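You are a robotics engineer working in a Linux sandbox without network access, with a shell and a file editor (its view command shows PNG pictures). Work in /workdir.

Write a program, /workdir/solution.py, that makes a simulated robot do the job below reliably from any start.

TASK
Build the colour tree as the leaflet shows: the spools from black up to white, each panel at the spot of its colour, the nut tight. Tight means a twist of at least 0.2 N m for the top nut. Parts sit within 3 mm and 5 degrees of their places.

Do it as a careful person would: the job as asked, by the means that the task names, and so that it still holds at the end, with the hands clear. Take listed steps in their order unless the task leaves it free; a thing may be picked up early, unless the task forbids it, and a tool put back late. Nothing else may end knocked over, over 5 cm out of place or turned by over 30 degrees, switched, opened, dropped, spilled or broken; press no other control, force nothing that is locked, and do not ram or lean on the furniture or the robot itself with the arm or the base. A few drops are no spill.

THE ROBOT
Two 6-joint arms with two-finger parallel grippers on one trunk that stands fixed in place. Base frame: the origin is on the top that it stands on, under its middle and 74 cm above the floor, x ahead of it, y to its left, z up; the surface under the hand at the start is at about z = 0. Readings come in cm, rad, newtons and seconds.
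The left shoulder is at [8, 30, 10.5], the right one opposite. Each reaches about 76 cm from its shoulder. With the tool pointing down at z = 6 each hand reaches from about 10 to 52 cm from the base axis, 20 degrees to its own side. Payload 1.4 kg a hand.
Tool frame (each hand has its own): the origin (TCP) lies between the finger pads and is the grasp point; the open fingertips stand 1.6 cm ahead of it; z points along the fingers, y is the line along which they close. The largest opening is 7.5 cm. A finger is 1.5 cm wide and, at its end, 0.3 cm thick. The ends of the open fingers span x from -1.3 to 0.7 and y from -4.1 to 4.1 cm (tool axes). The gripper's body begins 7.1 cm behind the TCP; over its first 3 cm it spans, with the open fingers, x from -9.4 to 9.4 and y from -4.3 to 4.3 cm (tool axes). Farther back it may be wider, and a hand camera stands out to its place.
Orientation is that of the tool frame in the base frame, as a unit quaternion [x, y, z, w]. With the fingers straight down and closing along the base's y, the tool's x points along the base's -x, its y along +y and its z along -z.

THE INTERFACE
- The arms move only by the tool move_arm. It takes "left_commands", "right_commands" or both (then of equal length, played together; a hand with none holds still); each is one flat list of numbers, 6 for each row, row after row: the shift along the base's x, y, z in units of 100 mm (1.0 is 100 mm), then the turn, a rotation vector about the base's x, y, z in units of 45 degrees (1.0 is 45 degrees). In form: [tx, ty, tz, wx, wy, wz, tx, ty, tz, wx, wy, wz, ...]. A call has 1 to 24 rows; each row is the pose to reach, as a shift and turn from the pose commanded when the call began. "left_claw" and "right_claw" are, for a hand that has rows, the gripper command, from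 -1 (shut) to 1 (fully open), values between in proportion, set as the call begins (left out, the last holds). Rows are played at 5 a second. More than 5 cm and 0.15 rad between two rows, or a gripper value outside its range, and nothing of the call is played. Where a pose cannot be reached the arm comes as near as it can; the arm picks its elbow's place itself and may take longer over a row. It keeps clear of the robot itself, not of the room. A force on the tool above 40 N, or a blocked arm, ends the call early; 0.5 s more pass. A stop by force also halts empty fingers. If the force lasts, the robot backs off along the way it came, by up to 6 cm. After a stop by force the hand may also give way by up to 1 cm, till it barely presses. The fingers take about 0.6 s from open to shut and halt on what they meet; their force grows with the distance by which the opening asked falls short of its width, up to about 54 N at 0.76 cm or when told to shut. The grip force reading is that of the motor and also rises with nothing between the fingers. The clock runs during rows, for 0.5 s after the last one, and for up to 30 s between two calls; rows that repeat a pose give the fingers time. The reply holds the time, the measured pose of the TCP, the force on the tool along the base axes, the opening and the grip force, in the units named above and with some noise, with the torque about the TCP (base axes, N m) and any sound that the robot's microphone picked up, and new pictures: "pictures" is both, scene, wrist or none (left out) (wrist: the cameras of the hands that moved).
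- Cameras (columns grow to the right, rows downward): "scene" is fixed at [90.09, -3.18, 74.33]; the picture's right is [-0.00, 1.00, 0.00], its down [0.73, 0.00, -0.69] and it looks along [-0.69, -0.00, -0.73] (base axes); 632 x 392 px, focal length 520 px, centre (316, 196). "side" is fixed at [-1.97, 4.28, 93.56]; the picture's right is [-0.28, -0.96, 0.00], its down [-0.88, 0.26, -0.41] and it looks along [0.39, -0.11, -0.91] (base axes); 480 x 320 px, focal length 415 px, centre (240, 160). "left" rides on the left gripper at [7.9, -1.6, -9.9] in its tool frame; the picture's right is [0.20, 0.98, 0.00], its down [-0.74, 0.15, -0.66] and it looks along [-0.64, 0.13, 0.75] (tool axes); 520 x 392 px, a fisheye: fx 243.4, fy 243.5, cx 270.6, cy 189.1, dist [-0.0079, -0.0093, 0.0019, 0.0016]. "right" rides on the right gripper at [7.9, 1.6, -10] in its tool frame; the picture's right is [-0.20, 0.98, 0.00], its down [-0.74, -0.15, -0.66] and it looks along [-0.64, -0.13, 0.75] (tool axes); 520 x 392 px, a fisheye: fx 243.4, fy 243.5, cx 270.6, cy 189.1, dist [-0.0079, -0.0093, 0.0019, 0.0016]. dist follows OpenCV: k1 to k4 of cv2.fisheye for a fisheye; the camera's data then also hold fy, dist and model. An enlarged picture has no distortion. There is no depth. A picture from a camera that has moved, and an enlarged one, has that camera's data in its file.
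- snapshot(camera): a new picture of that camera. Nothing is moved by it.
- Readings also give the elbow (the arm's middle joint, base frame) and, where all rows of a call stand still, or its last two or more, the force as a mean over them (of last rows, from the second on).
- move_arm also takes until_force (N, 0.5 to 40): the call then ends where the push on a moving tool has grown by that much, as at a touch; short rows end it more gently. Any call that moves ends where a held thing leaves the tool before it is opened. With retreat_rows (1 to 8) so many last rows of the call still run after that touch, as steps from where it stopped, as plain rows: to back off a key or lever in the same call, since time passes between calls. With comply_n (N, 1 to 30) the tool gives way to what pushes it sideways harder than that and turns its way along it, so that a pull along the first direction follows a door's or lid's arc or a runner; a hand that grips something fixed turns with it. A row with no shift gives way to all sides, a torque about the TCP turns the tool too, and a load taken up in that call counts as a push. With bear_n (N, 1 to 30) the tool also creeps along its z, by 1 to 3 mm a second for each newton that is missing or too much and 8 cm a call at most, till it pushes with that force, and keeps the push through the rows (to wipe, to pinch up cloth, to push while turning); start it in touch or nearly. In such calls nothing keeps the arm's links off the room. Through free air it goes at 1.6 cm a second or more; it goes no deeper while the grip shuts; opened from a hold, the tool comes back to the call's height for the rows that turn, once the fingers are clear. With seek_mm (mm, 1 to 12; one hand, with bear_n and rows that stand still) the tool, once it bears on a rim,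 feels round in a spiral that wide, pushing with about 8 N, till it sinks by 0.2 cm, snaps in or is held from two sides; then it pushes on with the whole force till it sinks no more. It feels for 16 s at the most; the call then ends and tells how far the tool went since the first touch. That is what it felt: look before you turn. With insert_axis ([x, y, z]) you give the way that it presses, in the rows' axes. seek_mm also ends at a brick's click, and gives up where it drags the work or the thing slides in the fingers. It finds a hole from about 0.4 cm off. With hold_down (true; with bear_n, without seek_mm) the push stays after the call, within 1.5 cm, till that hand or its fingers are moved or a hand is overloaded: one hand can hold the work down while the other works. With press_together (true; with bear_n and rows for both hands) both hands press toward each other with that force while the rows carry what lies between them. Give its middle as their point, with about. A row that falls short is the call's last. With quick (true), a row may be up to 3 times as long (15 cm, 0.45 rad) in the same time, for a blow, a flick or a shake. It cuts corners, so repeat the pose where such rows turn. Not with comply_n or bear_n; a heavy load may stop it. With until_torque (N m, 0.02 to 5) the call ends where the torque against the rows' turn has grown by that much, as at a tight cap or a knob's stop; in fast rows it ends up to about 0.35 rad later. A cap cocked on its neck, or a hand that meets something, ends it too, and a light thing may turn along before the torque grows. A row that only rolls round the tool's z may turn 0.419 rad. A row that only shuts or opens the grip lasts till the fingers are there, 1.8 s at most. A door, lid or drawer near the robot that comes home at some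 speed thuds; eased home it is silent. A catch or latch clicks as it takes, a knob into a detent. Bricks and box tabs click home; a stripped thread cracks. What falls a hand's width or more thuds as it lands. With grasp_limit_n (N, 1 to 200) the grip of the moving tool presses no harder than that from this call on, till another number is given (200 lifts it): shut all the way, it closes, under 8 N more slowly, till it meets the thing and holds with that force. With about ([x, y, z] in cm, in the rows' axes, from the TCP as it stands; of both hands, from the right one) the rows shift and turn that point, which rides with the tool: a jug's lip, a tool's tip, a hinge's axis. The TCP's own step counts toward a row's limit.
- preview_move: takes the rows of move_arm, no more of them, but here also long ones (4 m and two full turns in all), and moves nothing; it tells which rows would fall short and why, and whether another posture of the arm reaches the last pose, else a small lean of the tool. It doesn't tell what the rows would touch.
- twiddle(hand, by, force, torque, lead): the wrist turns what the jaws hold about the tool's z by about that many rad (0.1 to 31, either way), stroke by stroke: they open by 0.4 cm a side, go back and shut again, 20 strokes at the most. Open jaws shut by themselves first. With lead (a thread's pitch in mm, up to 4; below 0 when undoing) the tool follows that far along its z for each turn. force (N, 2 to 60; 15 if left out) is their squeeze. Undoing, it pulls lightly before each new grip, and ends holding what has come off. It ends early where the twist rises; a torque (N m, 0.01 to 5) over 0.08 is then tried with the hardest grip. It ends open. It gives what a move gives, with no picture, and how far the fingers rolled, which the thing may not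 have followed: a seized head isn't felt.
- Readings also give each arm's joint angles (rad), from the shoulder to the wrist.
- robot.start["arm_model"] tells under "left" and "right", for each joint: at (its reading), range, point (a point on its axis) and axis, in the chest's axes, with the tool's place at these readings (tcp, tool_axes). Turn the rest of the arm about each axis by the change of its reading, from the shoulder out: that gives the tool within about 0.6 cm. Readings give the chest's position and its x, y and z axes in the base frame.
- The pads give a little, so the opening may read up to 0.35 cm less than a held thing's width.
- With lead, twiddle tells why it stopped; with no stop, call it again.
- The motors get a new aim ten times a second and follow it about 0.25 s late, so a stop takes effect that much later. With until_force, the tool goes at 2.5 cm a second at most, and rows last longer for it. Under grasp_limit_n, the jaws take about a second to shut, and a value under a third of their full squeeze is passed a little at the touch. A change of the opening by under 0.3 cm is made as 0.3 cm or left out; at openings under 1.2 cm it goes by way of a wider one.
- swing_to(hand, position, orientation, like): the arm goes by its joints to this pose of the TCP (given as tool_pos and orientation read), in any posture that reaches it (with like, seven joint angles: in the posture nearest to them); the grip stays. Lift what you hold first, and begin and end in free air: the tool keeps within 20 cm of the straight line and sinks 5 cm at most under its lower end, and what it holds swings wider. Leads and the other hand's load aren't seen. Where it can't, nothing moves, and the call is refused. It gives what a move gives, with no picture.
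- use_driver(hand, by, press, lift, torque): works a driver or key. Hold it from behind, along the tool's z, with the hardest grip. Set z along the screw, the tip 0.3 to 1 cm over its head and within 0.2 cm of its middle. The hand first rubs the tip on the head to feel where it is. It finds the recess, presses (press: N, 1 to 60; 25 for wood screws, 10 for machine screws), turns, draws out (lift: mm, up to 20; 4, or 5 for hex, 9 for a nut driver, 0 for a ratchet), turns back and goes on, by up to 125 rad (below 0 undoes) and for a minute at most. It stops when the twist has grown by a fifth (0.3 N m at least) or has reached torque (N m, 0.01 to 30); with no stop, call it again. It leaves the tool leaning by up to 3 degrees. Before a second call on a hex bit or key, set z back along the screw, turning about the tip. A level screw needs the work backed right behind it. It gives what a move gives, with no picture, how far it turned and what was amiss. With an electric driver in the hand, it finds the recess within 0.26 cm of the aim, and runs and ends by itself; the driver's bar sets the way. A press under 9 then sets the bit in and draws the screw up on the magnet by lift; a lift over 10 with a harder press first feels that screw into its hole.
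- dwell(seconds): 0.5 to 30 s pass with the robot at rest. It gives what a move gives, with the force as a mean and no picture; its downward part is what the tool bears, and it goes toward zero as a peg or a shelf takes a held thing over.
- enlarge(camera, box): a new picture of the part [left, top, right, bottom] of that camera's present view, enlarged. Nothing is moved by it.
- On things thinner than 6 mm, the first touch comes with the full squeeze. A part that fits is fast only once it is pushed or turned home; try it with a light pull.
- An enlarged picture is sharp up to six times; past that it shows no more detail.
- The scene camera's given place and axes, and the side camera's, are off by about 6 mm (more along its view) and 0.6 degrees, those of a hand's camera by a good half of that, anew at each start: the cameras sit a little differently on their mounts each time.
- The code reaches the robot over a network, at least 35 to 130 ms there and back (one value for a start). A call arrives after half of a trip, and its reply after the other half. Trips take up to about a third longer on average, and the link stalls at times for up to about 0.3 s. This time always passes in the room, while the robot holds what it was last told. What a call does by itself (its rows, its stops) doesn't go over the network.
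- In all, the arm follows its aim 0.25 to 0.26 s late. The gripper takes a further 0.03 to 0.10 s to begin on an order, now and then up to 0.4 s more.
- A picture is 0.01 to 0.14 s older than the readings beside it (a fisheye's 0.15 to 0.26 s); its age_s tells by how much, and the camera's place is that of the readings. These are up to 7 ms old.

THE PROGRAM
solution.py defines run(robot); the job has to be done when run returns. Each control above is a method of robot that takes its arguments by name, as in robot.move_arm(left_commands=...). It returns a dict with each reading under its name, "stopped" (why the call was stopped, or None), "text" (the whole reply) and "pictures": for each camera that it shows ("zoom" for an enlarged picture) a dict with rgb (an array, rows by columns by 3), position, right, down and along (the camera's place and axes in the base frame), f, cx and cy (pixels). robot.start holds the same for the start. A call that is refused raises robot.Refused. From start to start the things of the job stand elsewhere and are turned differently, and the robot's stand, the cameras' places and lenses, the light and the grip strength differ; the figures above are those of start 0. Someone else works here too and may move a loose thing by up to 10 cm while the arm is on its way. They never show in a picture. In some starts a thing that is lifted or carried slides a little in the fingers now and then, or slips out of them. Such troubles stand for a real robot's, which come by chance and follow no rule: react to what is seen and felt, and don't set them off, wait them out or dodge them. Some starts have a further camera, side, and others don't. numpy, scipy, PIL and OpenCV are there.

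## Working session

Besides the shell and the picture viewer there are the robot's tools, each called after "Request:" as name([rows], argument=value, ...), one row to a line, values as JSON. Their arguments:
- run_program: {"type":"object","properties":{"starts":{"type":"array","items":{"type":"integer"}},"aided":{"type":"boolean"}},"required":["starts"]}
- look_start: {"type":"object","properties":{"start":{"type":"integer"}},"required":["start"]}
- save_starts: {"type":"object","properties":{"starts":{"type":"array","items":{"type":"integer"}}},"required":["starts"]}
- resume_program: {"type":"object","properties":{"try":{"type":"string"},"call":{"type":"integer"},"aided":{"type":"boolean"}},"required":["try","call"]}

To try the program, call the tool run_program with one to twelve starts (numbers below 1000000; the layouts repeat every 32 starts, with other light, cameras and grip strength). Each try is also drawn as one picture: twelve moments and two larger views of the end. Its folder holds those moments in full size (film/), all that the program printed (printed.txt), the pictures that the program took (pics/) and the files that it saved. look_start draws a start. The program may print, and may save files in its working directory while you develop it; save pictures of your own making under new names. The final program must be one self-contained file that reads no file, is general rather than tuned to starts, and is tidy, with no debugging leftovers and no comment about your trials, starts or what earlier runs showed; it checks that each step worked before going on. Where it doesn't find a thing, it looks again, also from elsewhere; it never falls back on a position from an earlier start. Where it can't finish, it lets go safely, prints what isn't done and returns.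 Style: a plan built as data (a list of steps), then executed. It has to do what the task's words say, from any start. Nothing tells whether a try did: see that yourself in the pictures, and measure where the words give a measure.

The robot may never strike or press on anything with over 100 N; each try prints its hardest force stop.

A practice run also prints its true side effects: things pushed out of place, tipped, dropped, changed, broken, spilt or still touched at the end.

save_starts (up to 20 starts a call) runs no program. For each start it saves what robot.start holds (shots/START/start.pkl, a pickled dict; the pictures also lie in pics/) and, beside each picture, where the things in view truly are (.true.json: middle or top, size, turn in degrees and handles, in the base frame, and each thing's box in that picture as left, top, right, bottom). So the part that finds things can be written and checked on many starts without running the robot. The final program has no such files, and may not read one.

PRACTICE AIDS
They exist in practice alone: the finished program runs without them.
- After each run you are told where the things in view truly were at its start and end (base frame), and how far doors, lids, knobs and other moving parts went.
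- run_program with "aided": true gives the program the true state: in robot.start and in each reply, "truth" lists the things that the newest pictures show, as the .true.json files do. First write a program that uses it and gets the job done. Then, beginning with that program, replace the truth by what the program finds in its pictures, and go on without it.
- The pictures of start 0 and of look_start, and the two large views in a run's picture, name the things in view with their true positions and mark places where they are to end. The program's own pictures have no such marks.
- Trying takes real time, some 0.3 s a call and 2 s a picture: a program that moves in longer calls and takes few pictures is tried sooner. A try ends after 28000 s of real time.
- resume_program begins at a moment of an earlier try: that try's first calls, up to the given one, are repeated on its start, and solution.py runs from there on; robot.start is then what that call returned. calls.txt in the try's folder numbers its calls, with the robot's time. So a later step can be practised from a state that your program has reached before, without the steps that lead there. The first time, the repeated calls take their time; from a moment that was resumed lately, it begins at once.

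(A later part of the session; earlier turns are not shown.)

```bash
cd /workdir && cat src/f_arm.py src/i_survey.py
```

```text
# ---------------------------------------------------------------- cameras and arms

class Trouble(Exception):
    """Something did not go as meant; the step may be tried again."""


class Stopped(Trouble):
    """A move ended early."""


class Scene:
    """Where the things are believed to be, and the robot's latest readings."""

    def __init__(self, robot):
        self.robot, self.readings = robot, robot.start
        self.lying = {}
        self.stands = {}
        self.built = set()
        self.fallen = set()
        self.tried = collections.defaultdict(list)
        self.fixtures = FIXTURES + UNKNOWN + [leaflet_zone(60, -60)]
        self.dice = np.random.default_rng(0)
        self.arms = [Arm(self, side) for side in BASES]
        self.fixed = [Camera(self, name) for name in ('side', 'scene') if name in robot.start['pictures']]

    def other(self, arm):
        return self.arms[arm is self.arms[0]]

    def holder(self, name):
        return next((arm for arm in self.arms if arm.load == name), None)

    def things(self, without=None):
        """The solids of all that is on the table; without the foot is also without what is on it."""
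        left_out = {without} | (self.built if without == 'foot' else set())
        solids = [s for name, T in self.lying.items() if name not in left_out for s in moved(SHAPE[name], T)]
        return solids + [s for T in self.stands.values() for s in moved(STAND, T)]

    def place_of(self, name):
        foot = self.lying['foot']
        return slot_pose(foot, name) if name in COLOURS else shifted(foot, SEAT[name] * Z)

    def placed(self, name):
        """Whether a part was left at its place on the tree, though it may not sit well there."""
        return name in self.lying and norm(gap(self.lying[name], self.place_of(name))[3:5]) < 1.3

    def set_foot(self, T):
        for name in self.built:
            self.lying[name] = T @ inv(self.lying['foot']) @ self.lying[name]
        self.lying['foot'] = T

    def fence(self, *more):
        """Keeps the arms to the part of the table on which the work lies."""
        middle, ys = self.lying['foot'][1, 3], [T[1, 3] for T in self.lying.values()]
        left, right = max(62, max(ys) + 17), min(-62, min(ys) - 17)
        self.fixtures = [*FIXTURES, leaflet_zone(middle + 33, middle - 33), *more,
                         box((-20, left, 0), (90, 120, 28)), box((-20, -120, 0), (90, right, 28))]

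    def tree(self):
        return tree_model({name: inv(self.lying['foot']) @ self.lying[name] for name in self.built})

    def blockers(self, without=None):
        """All that may hide something from a camera."""
        return self.things(without) + [s for arm in self.arms for s in arm.solids(without)]


class Camera:
    """A fixed camera. The errors of its given place are learned from sightings of the foot."""
    USUAL = np.zeros(6)
    SPREAD = np.r_[[0.8 * DEG] * 3, [1.3] * 3]
    WOBBLE = 0.02, 0.02 * DEG

    def __init__(self, scene, name):
        self.scene, self.name = scene, name
        self.lens = View(scene.robot.start['pictures'][name])
        self.errors = self.USUAL
        self.cov = np.diag(self.SPREAD ** 2)

    def given(self):
        return self.lens.given

    def place(self, errors):
        return nudged(self.given(), errors)

    def aimed(self):
        """The camera's geometry as it stands now, without a new picture."""
        self.lens.T = self.place(self.errors)
        return self.lens

    def slopes(self, T):
        """How each error would seem to nudge a thing at T."""
        now = self.place(self.errors)
        steps = 1e-4 * np.eye(len(self.errors))
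        return np.array([gap(now @ inv(self.place(self.errors + e)) @ T, T) for e in steps]).T / 1e-4

    def doubt(self, T):
        slopes = self.slopes(T)
        return slopes @ self.cov @ slopes.T + doubt(T, *self.WOBBLE, pivot=self.aimed().eye)

    def sight(self, points, name):
        """The share of these points on a part that the camera sees."""
        lens = self.aimed()
        in_view = lens.holds(lens.pixel(points)) & ((points - lens.eye) @ lens.T[:3, 2] > 1)
        return np.mean(in_view & ~hidden(points, lens.eye, self.scene.blockers(name)))

    def picture(self, frame=None):
        """The whole view, or an enlarged part (left, top, right, bottom) of it."""
        if frame is None:
            picture = self.scene.robot.snapshot(camera=self.name)['pictures'][self.name]
        else:
            picture = self.scene.robot.enlarge(camera=self.name, box=[int(v) for v in frame])['pictures']['zoom']
        return View(picture, self.place(self.errors) @ inv(self.given()))

    def close_up(self, points, border=6):
        """An enlarged picture of the points, or None if they are out of view."""
        lens = self.aimed()
        uv = lens.pixel(points[(points - lens.eye) @ lens.T[:3, 2] > 1])
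        if not lens.holds(uv).any():
            return None
        half = np.maximum(np.ptp(uv, axis=0) / 2 + border, lens.size / 14)
        middle = (uv.min(0) + uv.max(0)) / 2
        return self.picture(np.r_[(middle - half).clip(0, lens.size), (middle + half).clip(0, lens.size)])

    def pictures(self, *regions):
        """An enlarged picture of each set of points that is in view."""
        return [view for view in (self.close_up(points, 12) for points in regions) if view]

    def register(self, views):
        """Finds the foot in the views, learns from it, and sets the views true to it."""
        foot = self.scene.lying['foot']
        prior = self.doubt(foot)
        found = fit(views, self.scene.tree(), foot, prior, self.scene.blockers('foot'))
        if found.support < 0.36 or found.count < 60:
            return None
        step, self.cov = learned(self.cov, self.slopes(foot), prior, found, gap(found.T, foot))
        self.errors = self.errors + step
        self.cov += np.diag((0.02 * self.SPREAD) ** 2)
        for view in views:
            view.T = foot @ inv(found.T) @ view.T
        return found


class Arm(Camera):
    """An arm with its hand camera. Its errors: joint offsets, sag, its base and the camera's mount."""
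    USUAL = np.r_[np.radians([0, 0.35, 0, 0, 0, 0,  0, -0.45, -0.15, -0.65, -1.1, -1.5,  0, -1.1, 0]), 0, 0, -0.2, [0] * 6]
    SPREAD = np.r_[np.radians([0.5, 0.5, 0.4, 2.8, 1.6, 2.8,  0.1, 0.15, 0.15, 0.3, 0.3, 0.3,  0.35, 0.4, 1.2]), 2, 1.6, 0.2,
                   [0.3 * DEG] * 3, [0.3] * 3]
    WOBBLE = 0.08, 0.15 * DEG

    def __init__(self, scene, side):
        super().__init__(scene, side)
        self.nominal = pose(BASES[side])
        self.aim = self.reading()
        self.mount = inv(self.aim) @ self.lens.given
        self.camera_y = round(self.mount[1, 3], 1)
        self.load, self.grip, self.span = None, None, None

    # ----- where the arm is

    def reading(self):
        readings = self.scene.readings
        return pose(readings[self.name + '_tool_pos'], Rotation.from_quat(readings[self.name + '_orientation']).as_matrix())

    def width(self):
        return self.scene.readings[self.name + '_gripper_width']

    def strained(self):
        """Whether the hand bears on something."""
        force = self.scene.readings[self.name + '_contact_force']
        return norm(force) > 11 or norm(gap(self.aim, self.reading())[3:]) > 1.8

    def bias(self, q, errors):
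        """By how much the joints lie from their readings: an offset, and a sag under the hand's weight."""
        frames = chain(self.nominal, q)
        hand = frames[-1][..., :3, :] @ [-3, 0, -10, 1]
        levers = np.stack([np.cross(F[..., :3, axis], hand - F[..., :3, 3])[..., 2] for F, axis in zip(frames, AXES)], -1)
        return errors[:6] + errors[6:12] * levers / (0.7 * LEVERS)

    def given(self):
        return self.reading() @ self.mount

    def place(self, errors):
        q = posture(self.nominal, self.reading())
        tool = chain(nudged(self.nominal, errors[12:18]), q + self.bias(q, errors))[-1]
        return tool @ nudged(self.mount, errors[18:])

    def base(self):
        return nudged(self.nominal, self.errors[12:18])

    def joints(self, T=None):
        """The true posture now, or that to which a commanded pose leads."""
        q = posture(self.nominal, self.reading() if T is None else T)
        return q + self.bias(q, self.errors)

    def tool(self):
        return chain(self.base(), self.joints())[-1]

    def held(self):
        return self.tool() @ self.grip

    def solids(self, without=None, q=None):
        frames = chain(self.base(), self.joints() if q is None else q)
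        opening = self.width() + (0.7 if without == self.load and without in RADIUS else 0)
        solids = moved(hand_solids(round(opening, 1), self.camera_y), frames[-1])
        solids += [solid.moved(frames[k]) for k, solid in LINK_SOLIDS] + [CAMERA_BOX.moved(frames[-1] @ self.mount)]
        return solids + (moved(SHAPE[self.load], self.held()) if self.load not in (None, without) else [])

    def pictures(self, *regions):
        return [self.picture()] + super().pictures(*regions)

    # ----- where it can go

    def limits(self):
        low, high = LOW + self.errors[:6].clip(0) + 0.03, HIGH + self.errors[:6].clip(None, 0) - 0.03
        return np.maximum(low, [-2, -0.75, 0.55, -2, -2, -3]), np.minimum(high, [2, 2, 2.8, 2, 2, 3])

    def room(self, q):
        """How far a posture, or each of a stack, lies from the nearest joint limit."""
        low, high = self.limits()
        return np.minimum(q - low, high - q).min(-1)

    def clearance(self, q, solids, opening=None, cargo=None):
        """The gap to the solids in each posture; cargo is a name with its poses in the tool frame."""
        frames = chain(self.base(), q)
        opening = round(self.width() if opening is None else opening, 1)
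        groups = [(frames[k], balls) for k, balls in LINK_BALLS] + [(frames[-1], hand_balls(opening, self.camera_y))]
        if cargo:
            groups.append((frames[-1] @ cargo[1], load_balls(cargo[0])))
        points = np.concatenate([at(T, balls[:, :3]) for T, balls in groups], -2)
        return clearance(points, np.concatenate([balls[:, 3] for _, balls in groups]), solids)

    def surroundings(self):
        return self.scene.things() + self.scene.other(self).solids() + self.scene.fixtures + [TABLE]

    def keep_out(self):
        return moved(KEEP_OUT, self.base() @ inv(self.nominal))

    def allowed(self, near, T):
        """Whether the controller would let the arm travel to the pose `near`, and on to T with room to spare."""
        with contextlib.suppress(Trouble, self.scene.robot.Refused):
            route = self.route(posture(self.base(), near))
            ends = [posture(self.base(), shifted(end, 0.5 * np.array([X, Y, -X, -Y]))) for end in (T @ pose(-3 * Z), T)]
            aims = self.aims(np.concatenate([route[::-(len(route) // 16 + 1)][::-1], *ends]))
            return 'short' not in self.scene.robot.preview_move(**self.rows(aims))['text']

    # ----- moving

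    def aims(self, postures):
        return chain(self.nominal, postures - self.bias(postures, self.errors))[-1]

    def rows(self, aims):
        steps = np.array([gap(T, self.aim) for T in aims])
        for before, w in zip(steps[:, :3], steps[1:, :3]):
            w -= 2 * np.pi * unit(w) * (norm(w - before) > 4)
        return {self.name + '_commands': np.c_[steps[:, 3:] / 10, steps[:, :3] / (45 * DEG)].ravel().tolist()}

    def send(self, aims, **options):
        """Plays commanded poses, with further ones between those that lie too far apart."""
        aims = [T for A, B in zip([self.aim, *aims], aims) for T in between(A, B, 4.5, 0.14)]
        for first in range(0, len(aims), 24):
            before, part = self.aim, aims[first:first + 24]
            reply = self.scene.readings = self.scene.robot.move_arm(**self.rows(part), **options)
            self.aim = self.reading()
            if reply['stopped']:
                raise Stopped(f"the {self.name} arm was {reply['stopped']}")
            if 'out of reach' in reply['text']:
                self.retrace([before, *part])
                raise Trouble(f'the {self.name} arm fell short')
            self.aim = part[-1]

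    def retrace(self, trail):
        """Steps back along the trail in a single row, as the controller may bar the pose where an arm fell short."""
        for T in [T for T in trail if norm(gap(T, self.aim) * [32, 32, 32, 1, 1, 1]) < 4.5][:1]:
            self.scene.readings = self.scene.robot.move_arm(**self.rows([T, T]))
            self.aim = self.reading() if 'out of reach' in self.scene.readings['text'] else T

    def play(self, postures, rest=1, **options):
        self.send(self.aims(np.concatenate([postures] + [postures[-1:]] * rest)), **options)

    def slide(self, aim, heights):
        self.send([shifted(aim, z * Z) for z in heights])

    def pause(self):
        self.send([self.aim])

    def jaws(self, opening, **options):
        self.send([self.aim] * 2, **{self.name + '_claw': 2 * min(opening / FULL_OPENING, 1) - 1}, **options)
        return self.width()

    def glide(self, T, step=1.0, keep=1.0, **options):
        """Moves the tool straight to T. The command keeps this share of its present lead over the arm."""
        lead = self.joints(self.aim) - self.joints()
        q = posture(self.base(), between(self.tool(), T, step, min(0.11, step / 12)))
        if self.room(q[-1]) < -0.03:
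            raise Trouble(f'the {self.name} arm cannot reach')
        self.play(q + lead * np.linspace(1, keep, len(q) + 1)[1:, None], **options)

    def settle(self, T, within, angle=1.0 * DEG):
        """Corrects until the tool is at T, or until it meets something just short of it."""
        for _ in range(5):
            now = self.tool()
            miss, askew = gap(T, now)[3:], norm(gap(T, now)[:3]) > angle
            if norm(miss) < within and not askew:
                return
            self.glide(T if askew else shifted(now, miss))
            if self.strained():
                self.glide(self.tool(), keep=0.4)
                if norm(gap(T, self.tool())[3:]) > 0.8:
                    raise Trouble(f'something is in the way of the {self.name} hand')
                return

    def route(self, goal, margin=2.5):
        """Postures that lead to a goal clear of everything, and lie closer together where it is narrow."""
        if self.room(goal) < -0.03:
            raise Trouble(f'the {self.name} arm cannot reach')
        start, solids, barred = self.joints(), self.surroundings(), self.keep_out()
        cargo = self.load and (self.load, self.grip)
        ends = self.clearance(np.array([start, goal]), solids, cargo=cargo)
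        least = min(1, self.clearance(np.array([start, goal]), barred).min() - 0.3)
        for wide in (margin, margin / 2, 0.6):
            def free(q):
                away = norm((q[:, None] - [start, goal]) * LEVERS, axis=-1)
                need = np.minimum(wide, (ends - 0.2 + 0.06 * (wide - 0.5) * away).min(-1))
                return (self.clearance(q, solids, cargo=cargo) > need) & (self.clearance(q, barred) > least)
            path = plan_path(start, goal, free, *self.limits())
            if path:
                break
        else:
            raise Trouble(f'the {self.name} arm has no free path')
        rows = []
        for a, b in zip(path, path[1:]):
            fine = np.linspace(a, b, 60)
            tools = chain(self.base(), fine)[-1]
            steps = np.array([gap(B, A) for A, B in zip(tools, tools[1:])])
            size = np.maximum(norm(steps[:, 3:], axis=1), 30 * norm(steps[:, :3], axis=1))
            pace = (self.clearance(fine[1:], solids, cargo=cargo) + 0.3).clip(1.0, 3.6)
            clock = np.r_[0, np.cumsum(np.maximum(size / pace, np.abs(b - a).max() / 59 / 0.12))]
            ticks = np.linspace(0, clock[-1], int(clock[-1]) + 2)[1:]
            rows += [a + (b - a) * share for share in np.interp(ticks, clock, np.linspace(0, 1, 60))] + [b]
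        return np.array(rows)

    def travel(self, goal, **options):
        self.play(self.route(goal, **options))

    def go(self, T):
        self.travel(posture(self.base(), T))

    def withdraw(self):
        """Draws the open hand away from what is near it, in a few straight legs: backward if it can."""
        scene, T = self.scene, self.tool()
        solids = scene.things() + scene.other(self).solids() + [TABLE]
        least = min(self.clearance(self.joints()[None], self.surroundings())[0] - 0.2, 0.8)
        steps = np.arange(0, 11, 0.7)
        for _ in range(4):
            back = -T[:3, 2]
            ways = unit(np.array([back, Z + 2 * back, Z + back, 2 * Z + back, Z, *BEVELS @ T[:3, :3].T]))
            pitched = np.array([[T @ pose(R=ry(rate * s * DEG)) for s in steps] for rate in (0, -2.5, 2.5)])
            tools = pose(ways[:, None] * steps[:, None]) @ pitched[:, None]
            q = posture(self.base(), tools)
            free = self.clearance(q, solids)
            clear = np.minimum(free, self.clearance(q, scene.fixtures)) > least
            open_way = np.cumprod((self.room(q) > -0.03) & clear, axis=-1) > 0
            cost = 0.015 * steps + 0.03 * np.arange(len(ways)).clip(0, 8)[:, None] + np.array([0, 0.2, 0.2])[:, None, None]
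            worth = free.clip(None, 2.6) + 0.05 * (tools[..., :3, 3] - T[:3, 3]) @ (back + Z) * (free < 2) - cost
            best = np.unravel_index(np.where(open_way, worth, -9).argmax(), worth.shape)
            T = tools[best]
            if best[-1]:
                self.glide(T, 0.8)
            if free[best] > 2 or not best[-1]:
                return

    def park(self):
        """Draws the hand back and up, out of the other hand's way."""
        q = np.array([0.5 * np.sign(self.nominal[1, 3]), -0.6, 1.5, 1.2, 0, 0])
        if np.abs(self.joints() - q).max() > 0.15:
            self.travel(q)

    def rise(self):
        """Lifts the hand straight up from its start, leaning it outward as far as that needs."""
        T, outward, path = self.tool(), -rz(self.joints()[0]) @ Y, []
        for up in np.arange(1, 15, 1.5):
            q = posture(self.base(), np.array([shifted(swung(T, a * DEG * outward, T[:3, 3]), up * Z) for a in range(60)]))
            path.append(q[np.argmax(self.room(q) > 0)])
        self.play(np.array(path), rest=0)

    def vantages(self, point, near, far, steep):
        """Free postures in which the hand's camera looks down at the point, and the camera's places."""
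        rng, n = self.scene.dice, 30000
        R = Rotation.random(n, rng).as_matrix()
        sight = np.einsum('nij,nj->ni', R, unit(rng.uniform((-0.55, -0.5, 1), (0.55, -0.15, 1), (n, 3))))
        down = sight[:, 2] < -steep
        eyes = point - sight[down] * rng.uniform(near, far, (down.sum(), 1))
        q = posture(self.base(), pose(eyes, R[down]) @ inv(self.mount))
        good = np.flatnonzero(self.room(q) > 0.1)
        if len(good):
            good = good[self.clearance(q[good], self.surroundings(), cargo=self.load and (self.load, self.grip)) > 3.5]
        return q[good], eyes[good]


# ---------------------------------------------------------------- surveying the table

def record(camera, view):
    return Survey(view, [solid for arm in camera.scene.arms for solid in arm.solids()])


def scan(arm):
    """Takes the hand's camera along an arc above the table, and pauses for each view."""
    for a in (-1, -0.35, 0.35, 1):
        q = posture(arm.base(), arm.base() @ pose(R=rz(a)) @ pose((24, 0, 13), ry(np.pi - 28 * DEG)))
        if arm.room(q) > 0 and arm.clearance(q[None], arm.surroundings())[0] > 2:
            arm.travel(q)
            yield arm
    arm.park()


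def tour(arm, point, stops):
    """Takes the hand's camera to very different postures from which it sees the point, and pauses in each."""
    q, _ = arm.vantages(point, 24, 52, 0.55)
    seen = [arm.joints()]
    for stop in range(min(stops, len(q))):
        novelty = norm(q[:, None] - np.array(seen), axis=-1).min(1)
        seen.append(q[novelty.argmax() if stop else novelty.argmin()])
        arm.travel(seen[-1], margin=3.5)
        yield arm
    arm.park()


def find_foot(scene):
    """Looks for the foot with one camera after another: first where it was, if that is known."""
    known = [scene.lying['foot']] if 'foot' in scene.lying else []
    for camera in itertools.chain(scene.fixed, *map(scan, scene.arms)):
        for guess in known + [T for _, T in sweep([record(camera, camera.picture())], foot_template(), 60, 2)]:
            views = camera.pictures(corners('foot', guess))
            if views:
                own = doubt(guess, [1.5, 1.5, 0], [0, 0, 4 * DEG])
                T, _, found = refine(views, scene.tree(), guess, own, camera.doubt(guess), scene.blockers('foot'))
                if found.support > (0.4 if known else 0.5) and found.count > 120:
                    if not known or norm(gap(T, known[0]) * [8, 8, 8, 1, 1, 1]) > 0.4:
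                        scene.set_foot(T)
                    return
    raise Trouble('the foot is not to be seen')


def photograph(scene):
    """Pictures of the whole table. On the way each camera learns its errors from the foot."""
    foot, surveys = scene.lying['foot'], []
    for camera in itertools.chain(scene.fixed, *(tour(arm, at(foot, 4 * Z), 4) for arm in scene.arms)):
        views = camera.pictures(corners('foot', foot))
        if views and camera.register(views) and camera in scene.arms:
            surveys.append(record(camera, views[0]))
    for camera in scene.fixed:
        tiles = [box((x, y, 0), (x + 28, y + 32, 4)).corners for x in (1, 27) for y in foot[1, 3] + np.arange(-58, 30, 28)]
        surveys += [record(camera, view) for view in [camera.picture(), *camera.pictures(*tiles)]]
    for arm in itertools.chain(*map(scan, scene.arms)):
        surveys += [record(arm, arm.picture()), record(arm, arm.picture((140, 0, 400, 200)))]
    return surveys


def find_parts(scene, surveys, names):
    for name in names:
        scene.lying.pop(name, None)
    for colour in (name for name in names if name in COLOURS):
        T = find_panel(surveys, colour, scene.things(), scene.fallen)
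        if T is not None:
            scene.lying[colour] = T
    for colour in (name for name in names if name in COLOURS and name in scene.lying and not scene.placed(name)):
        scene.lying[colour] = examine(surveys, colour, scene.lying[colour], scene.things(colour)).T
        if standing(scene.lying[colour]):
            scene.stands[colour] = scene.lying[colour]
    rounds = [name for name in names if name in RADIUS]
    scene.lying |= find_rounds(surveys, rounds, scene.lying['foot'], scene.things(), scene.fallen)


def survey(scene):
    """Finds the foot and all parts that are still to be built in, looking again from elsewhere for any missing."""
    for arm in scene.arms:
        arm.park()
    find_foot(scene)
    for arm in scene.arms:
        arm.park()
    scene.fence(*UNKNOWN)
    names = [name for name in (*COLOURS, *RADIUS) if name not in scene.built and not scene.holder(name)]
    left_on_tree = {name: scene.lying[name] for name in names if scene.placed(name)}
    surveys = photograph(scene)
    find_parts(scene, surveys, names)
    for x in (18, 38):
        if set(names) <= set(scene.lying):
            break
        scene.fallen |= set(names) - set(scene.lying)
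        for y in scene.lying['foot'][1, 3] + np.array([-36, -12, 12, 36]):
            for arm in tour(scene.arms[int(y < 0)], np.array([x, y, 2]), 2):
                surveys += [record(arm, view) for view in arm.pictures(np.array([x, y, 2]) + 13 * BEVELS)]
        find_parts(scene, surveys, names)
    scene.lying = left_on_tree | scene.lying
    scene.fence()
```

```bash
cd /workdir && cat src/e_find.py
```

```text
# ---------------------------------------------------------------- searching the table
# Pictures are redrawn as seen from above, at the heights where a thing shows a feature.
# A template is a list of (feature, height, points, weight), tried at every place and turn.

GRID, HALF_TABLE = 0.4, 60
PLACES = np.stack(np.meshgrid(np.arange(-4, 60, GRID), np.arange(-76, 76, GRID), indexing='ij'), -1)
# How much lighter and bluer than the table a part's top looks (logarithms), and the spread of each.
LOOK = {'black': (-0.58, 0.21, 0.2, 0.11), 'dark grey': (-0.23, 0.21, 0.15, 0.1), 'middle grey': (0.17, 0.21, 0.15, 0.1),
        'light grey': (0.45, 0.22, 0.17, 0.1), 'white': (0.68, 0.24, 0.2, 0.11), 'disc': (0.48, 0.24, 0.22, 0.11),
        'nut': (0.1, -0.6, 0.5, 0.3), 'foot': (-0.45, 0.25, 0.3, 0.2)}


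class Survey:
    """A view with its bird's-eye pictures; what the robot's arms hide in it is left out."""

    def __init__(self, view, arms):
        self.view, self.levels = view, {}
        coarse = np.stack(np.meshgrid(*[np.arange(3, n, 6) for n in view.size]), -1)
        covered = hidden(view.eye + 250 * view.ray(coarse.reshape(-1, 2)), view.eye, arms + FIXTURES)
        covered = cv2.dilate(np.uint8(covered.reshape(coarse.shape[:2])), np.ones((3, 3), np.uint8))
        self.covered = cv2.resize(covered, tuple(view.size), interpolation=cv2.INTER_NEAREST)
        rgb, weight = self.level(0.0)
        logs = np.log(rgb + np.float32(5))
        usual = np.median(logs[weight > 0], axis=0) if weight.any() else 0
        step = logs - usual
        plain = np.float32((weight > 0) & (np.ptp(step, axis=-1) < 0.1) & (np.abs(step[..., 1]) < 0.5))[..., None]
        self.table = np.float32(usual + cv2.blur(step * plain, (31, 31)) / (cv2.blur(plain, (31, 31))[..., None] + 0.02))

    def level(self, z):
        """The picture drawn at this height, and how much each place in it counts."""
        if z not in self.levels:
            view, points = self.view, np.insert(PLACES, 2, z, axis=-1)
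            uv, way = view.pixel(points), view.eye - points
            distance = norm(way, axis=-1)
            seen = view.holds(uv) & (way @ view.T[:3, 2] < 0) & (sample(self.covered, uv) == 0)
            weight = seen * (view.f[0] / distance / 6).clip(0, 1) * (way[..., 2] / distance * 2.5 - 0.5).clip(0, 1)
            self.levels[z] = np.uint8(view.colour(uv)), np.uint8(255 * weight)
        rgb, weight = self.levels[z]
        return rgb, weight / np.float32(255)

    def shade(self, z):
        """How much lighter and how much bluer than the table each place is."""
        step = np.log(self.level(z)[0] + np.float32(5)) - self.table
        return step.mean(-1), step[..., 2] - step[..., 0]

    def feature(self, name, z):
        """How much each place looks like a kind of part, or like a colour (name, least strength)."""
        if name not in LOOK:
            return (likeness(self.level(z)[0], name[0]) / name[1] * 2.5 - 2).clip(0, 1)
        (light, blue), (light_is, blue_is, light_by, blue_by) = self.shade(z), LOOK[name]
        return np.exp(-0.5 * (((light - light_is) / light_by) ** 2 + ((blue - blue_is) / blue_by) ** 2))


def circles(*radii, centre=(0, 0)):
    a = np.arange(40) * np.pi / 20
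    return np.concatenate([np.c_[np.cos(a), np.sin(a)] * r + centre for r in radii])


def round_template(name):
    r, z = RADIUS[name], 1.2 if name == 'nut' else HEIGHT[name]
    return [(name, z, circles(*np.linspace(0.75, r - 0.3, 4)), 1.3), (name, z, circles(r + 0.6, r + 1.1), -1.3),
            (name, z, circles(0.1), -0.3)]


def sideways_template(name):
    r, z = RADIUS[name], round(1.7 * RADIUS[name], 1)
    return [(name, z, circles(0.3, 0.7), 0.7), (name, z, circles(r + 0.7, r + 1.2), -0.7)]


def foot_template():
    template = [('foot', FOOT_H, circles(3, 4, 5), 0.3), ('foot', FOOT_H, circles(9.5), -0.3)]
    for k, colour in enumerate(COLOURS):
        spot = (rz(k * np.pi / 3) @ X * SPOT_AT)[:2]
        template += [((colour, 0.22), FOOT_H, circles(0.2, 0.45, centre=spot), 0.15),
                     ((colour, 0.22), FOOT_H, circles(1.5, centre=spot), -0.15)]
    return template


def standing_template(colour):
    def strip(x0, x1, y=0.0):
        return np.linspace((x0, y), (x1, y), 30) - (TAB_W / 2, 0)
    tint = colour, TINT[colour][2]
    template = [(tint, 15.5, strip(0, 4), -0.1)]
    for row, cells in enumerate(CELLS[colour]):
        z, end = round(STAND_FLOOR + TAB_H + (row + 0.5) * CELL_H, 1), cells * CELL_W
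        template += [(tint, z, strip(0.2, end - 0.2), 0.08 * cells),
                     (tint, z, np.r_[strip(-1.6, -0.4), strip(end + 0.4, end + 1.6)], -0.16),
                     (tint, z, np.r_[strip(0, end, -1.5), strip(0, end, 1.5)], -0.04 * cells)]
    return template


def flat_template(colour, T):
    points = np.array(list(itertools.product(*[np.arange(-11, 11, 0.3)] * 2, [THICK / 2])))
    outside = clearance(points[:, None], 0, moved(SHAPE[colour], T))
    tint = colour, TINT[colour][2]
    return [(tint, 0.8, points[outside < 0, :2], 1.2), (tint, 0.8, points[abs(outside - 0.9) < 0.5, :2], -1.2)]


def sweep(surveys, template, turns=1, count=6):
    """The best few places and turns of a template on the table, as (score, pose)."""
    maps = {}
    for name, z in {part[:2] for part in template}:
        weights = [survey.level(z)[1] for survey in surveys]
        maps[name, z] = sum(s.feature(name, z) * w for s, w in zip(surveys, weights)) / (sum(weights) + 0.2)
    half = int(max(norm(part[2], axis=1).max() for part in template) / GRID) + 2
    scores = np.zeros((turns,) + PLACES.shape[:2], np.float32)
    for k, (key, image) in itertools.product(range(turns), maps.items()):
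        kernel = np.zeros((2 * half + 1,) * 2, np.float32)
        for _, _, points, weight in (part for part in template if part[:2] == key):
            cells = np.rint(points @ rz(2 * np.pi * k / turns)[:2, :2].T / GRID).astype(int) + half
            np.add.at(kernel, tuple(cells.T), weight / len(points))
        scores[k] += cv2.filter2D(np.float32(image), -1, kernel, borderType=cv2.BORDER_CONSTANT)
    best = np.argwhere((scores >= maximum_filter(scores, (turns // 4 + 1, 11, 11), mode='wrap')) & (scores > 0.1))
    best = best[np.argsort(-scores[tuple(best.T)])[:count]]
    return [(scores[k, i, j], pose((*PLACES[i, j], 0), rz(2 * np.pi * k / turns))) for k, i, j in best]


def examine(surveys, name, T, blockers):
    """Fits a part near T to the pictures that show that place best."""
    middle = at(T, middle_of(name))
    cell = tuple(np.rint((middle[:2] - PLACES[0, 0]) / GRID).astype(int).clip(0, np.subtract(PLACES.shape[:2], 1)))

    def clarity(survey):
        sharpness = min(survey.view.f[0] / norm(survey.view.eye - middle), 20)
        weight = survey.level(8.1 if middle[2] > 5 else 2.4)[1][cell]
        return weight and weight * sharpness * (1 - hidden(corners(name, T), survey.view.eye, blockers).mean())

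    cov, met, count = resting_doubt(name, T, 0.6), 0, 20
    for survey in sorted(filter(clarity, surveys), key=clarity)[:-6:-1]:
        blur = doubt(T, 0.35, 0.5 * DEG, survey.view.eye)
        T, cov, found = refine([survey.view], model_of(name), T, cov, blur, blockers, 1)
        met, count = met + found.support * found.count, count + found.count
    return Fit(T, cov, met, count)


def best_of(fits):
    return max(fits, key=lambda f: (f.support - 0.4) * f.count)


def propped(name, T, solids):
    """The pose T, tipped and raised as the part would come to rest on the low ones among the solids."""
    balls, middle = load_balls(name), at(T, middle_of(name))
    poses = np.array([swung(T, rz(a * DEG) @ X * tip * DEG, middle) for a in range(0, 360, 15) for tip in range(0, 40, 3)])
    points = at(poses, balls[:, :3])
    floor = np.zeros(points.shape[:2])
    for solid in (solid for solid in solids if solid.corners[:, 2].max() < 3):
        over = solid.distance(points.reshape(-1, 3) * (1, 1, 0) + solid.centre * Z).reshape(floor.shape) < 0
        floor = np.maximum(floor, over * solid.corners[:, 2].max())
    lifts = (floor + balls[:, 3] - points[..., 2]).max(1)
    return shifted(poses[lifts.argmin()], lifts.min() * Z)


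def ways_to_rest(name, fallen):
    """Templates, each with the poses in which a part looks like it. One that has fallen may lie any way up."""
    if name in COLOURS:
        faces = [grounded(name, rx(side * np.pi / 2)) for side in (-1, 1) if fallen]
        return [(standing_template(name), [pose(STAND_FLOOR * Z)]), *((flat_template(name, T), [T]) for T in faces)]
    ends = [grounded(name, ry(a * DEG)) for a in ((0, 180) if fallen and name == 'nut' else (0,))]
    sides = [grounded(name, rz(a * DEG) @ ry(np.pi / 2)) for a in range(0, 360 if name == 'nut' else 180, 30)]
    return [(round_template(name), ends), *[(sideways_template(name), sides)] * (fallen and name != 'disc')]


def candidates(surveys, name, blockers, fallen):
    """Poses in which a part may be, each with its worth."""
    for template, rests in ways_to_rest(name, fallen):
        for score, T in sweep(surveys, template, *((48, 4) if name in COLOURS else (1, 10 if name == 'nut' else 6))):
            guesses = [T @ rest for rest in rests]
            if name in COLOURS and not standing(guesses[0]):
                guesses.append(propped(name, guesses[0], blockers))
            if name in COLOURS or clearance(at(T, [0.5 * Z]), 0, blockers + FIXTURES) > 0.5:
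                found = best_of(examine(surveys, name, guess, blockers) for guess in guesses)
                if name in COLOURS or found.support > 0.36:
                    yield found.support + 0.5 * score, found.T


def find_panel(surveys, colour, blockers, fallen):
    return max([(0.55, None), *candidates(surveys, colour, blockers, colour in fallen)], key=lambda pair: pair[0])[1]


def find_on_foot(surveys, name, foot, blockers):
    """The pose of a turned part that has fallen onto the foot, where its shade may not stand out."""
    spots = [foot @ pose(rz(2 * np.pi * k / n) @ X * r + FOOT_H * Z) for r, n in ((3.2, 8), (6, 14)) for k in range(n)]
    for _, rests in ways_to_rest(name, True):
        found = best_of(examine(surveys, name, spot @ rest, blockers) for spot in spots for rest in rests)
        if found.support > 0.55:
            return examine(surveys, name, found.T, blockers).T
    return None


def find_rounds(surveys, names, foot, blockers, fallen):
    """The poses of the turned parts. The spools look alike, so the places are shared out among all."""
    places, worths, poses = [], np.zeros((len(names), 20 * len(names))), {}
    for row, name in enumerate(names):
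        for worth, T in candidates(surveys, name, blockers, name in fallen):
            if worth > 0.72 and abs(T[1, 3] - foot[1, 3]) < HALF_TABLE:
                middle = at(T, middle_of(name))
                column = next((k for k, p in enumerate(places) if norm(p - middle) < 2), len(places))
                places += [middle] * (column == len(places))
                if worth > worths[row, column]:
                    worths[row, column], poses[row, column] = worth, T
    found = {names[row]: poses[row, column] for row, column in zip(*linear_sum_assignment(-worths)) if worths[row, column]}
    on_foot = {name: find_on_foot(surveys, name, foot, blockers) for name in names if name in fallen and name not in found}
    return found | {name: T for name, T in on_foot.items() if T is not None}
```

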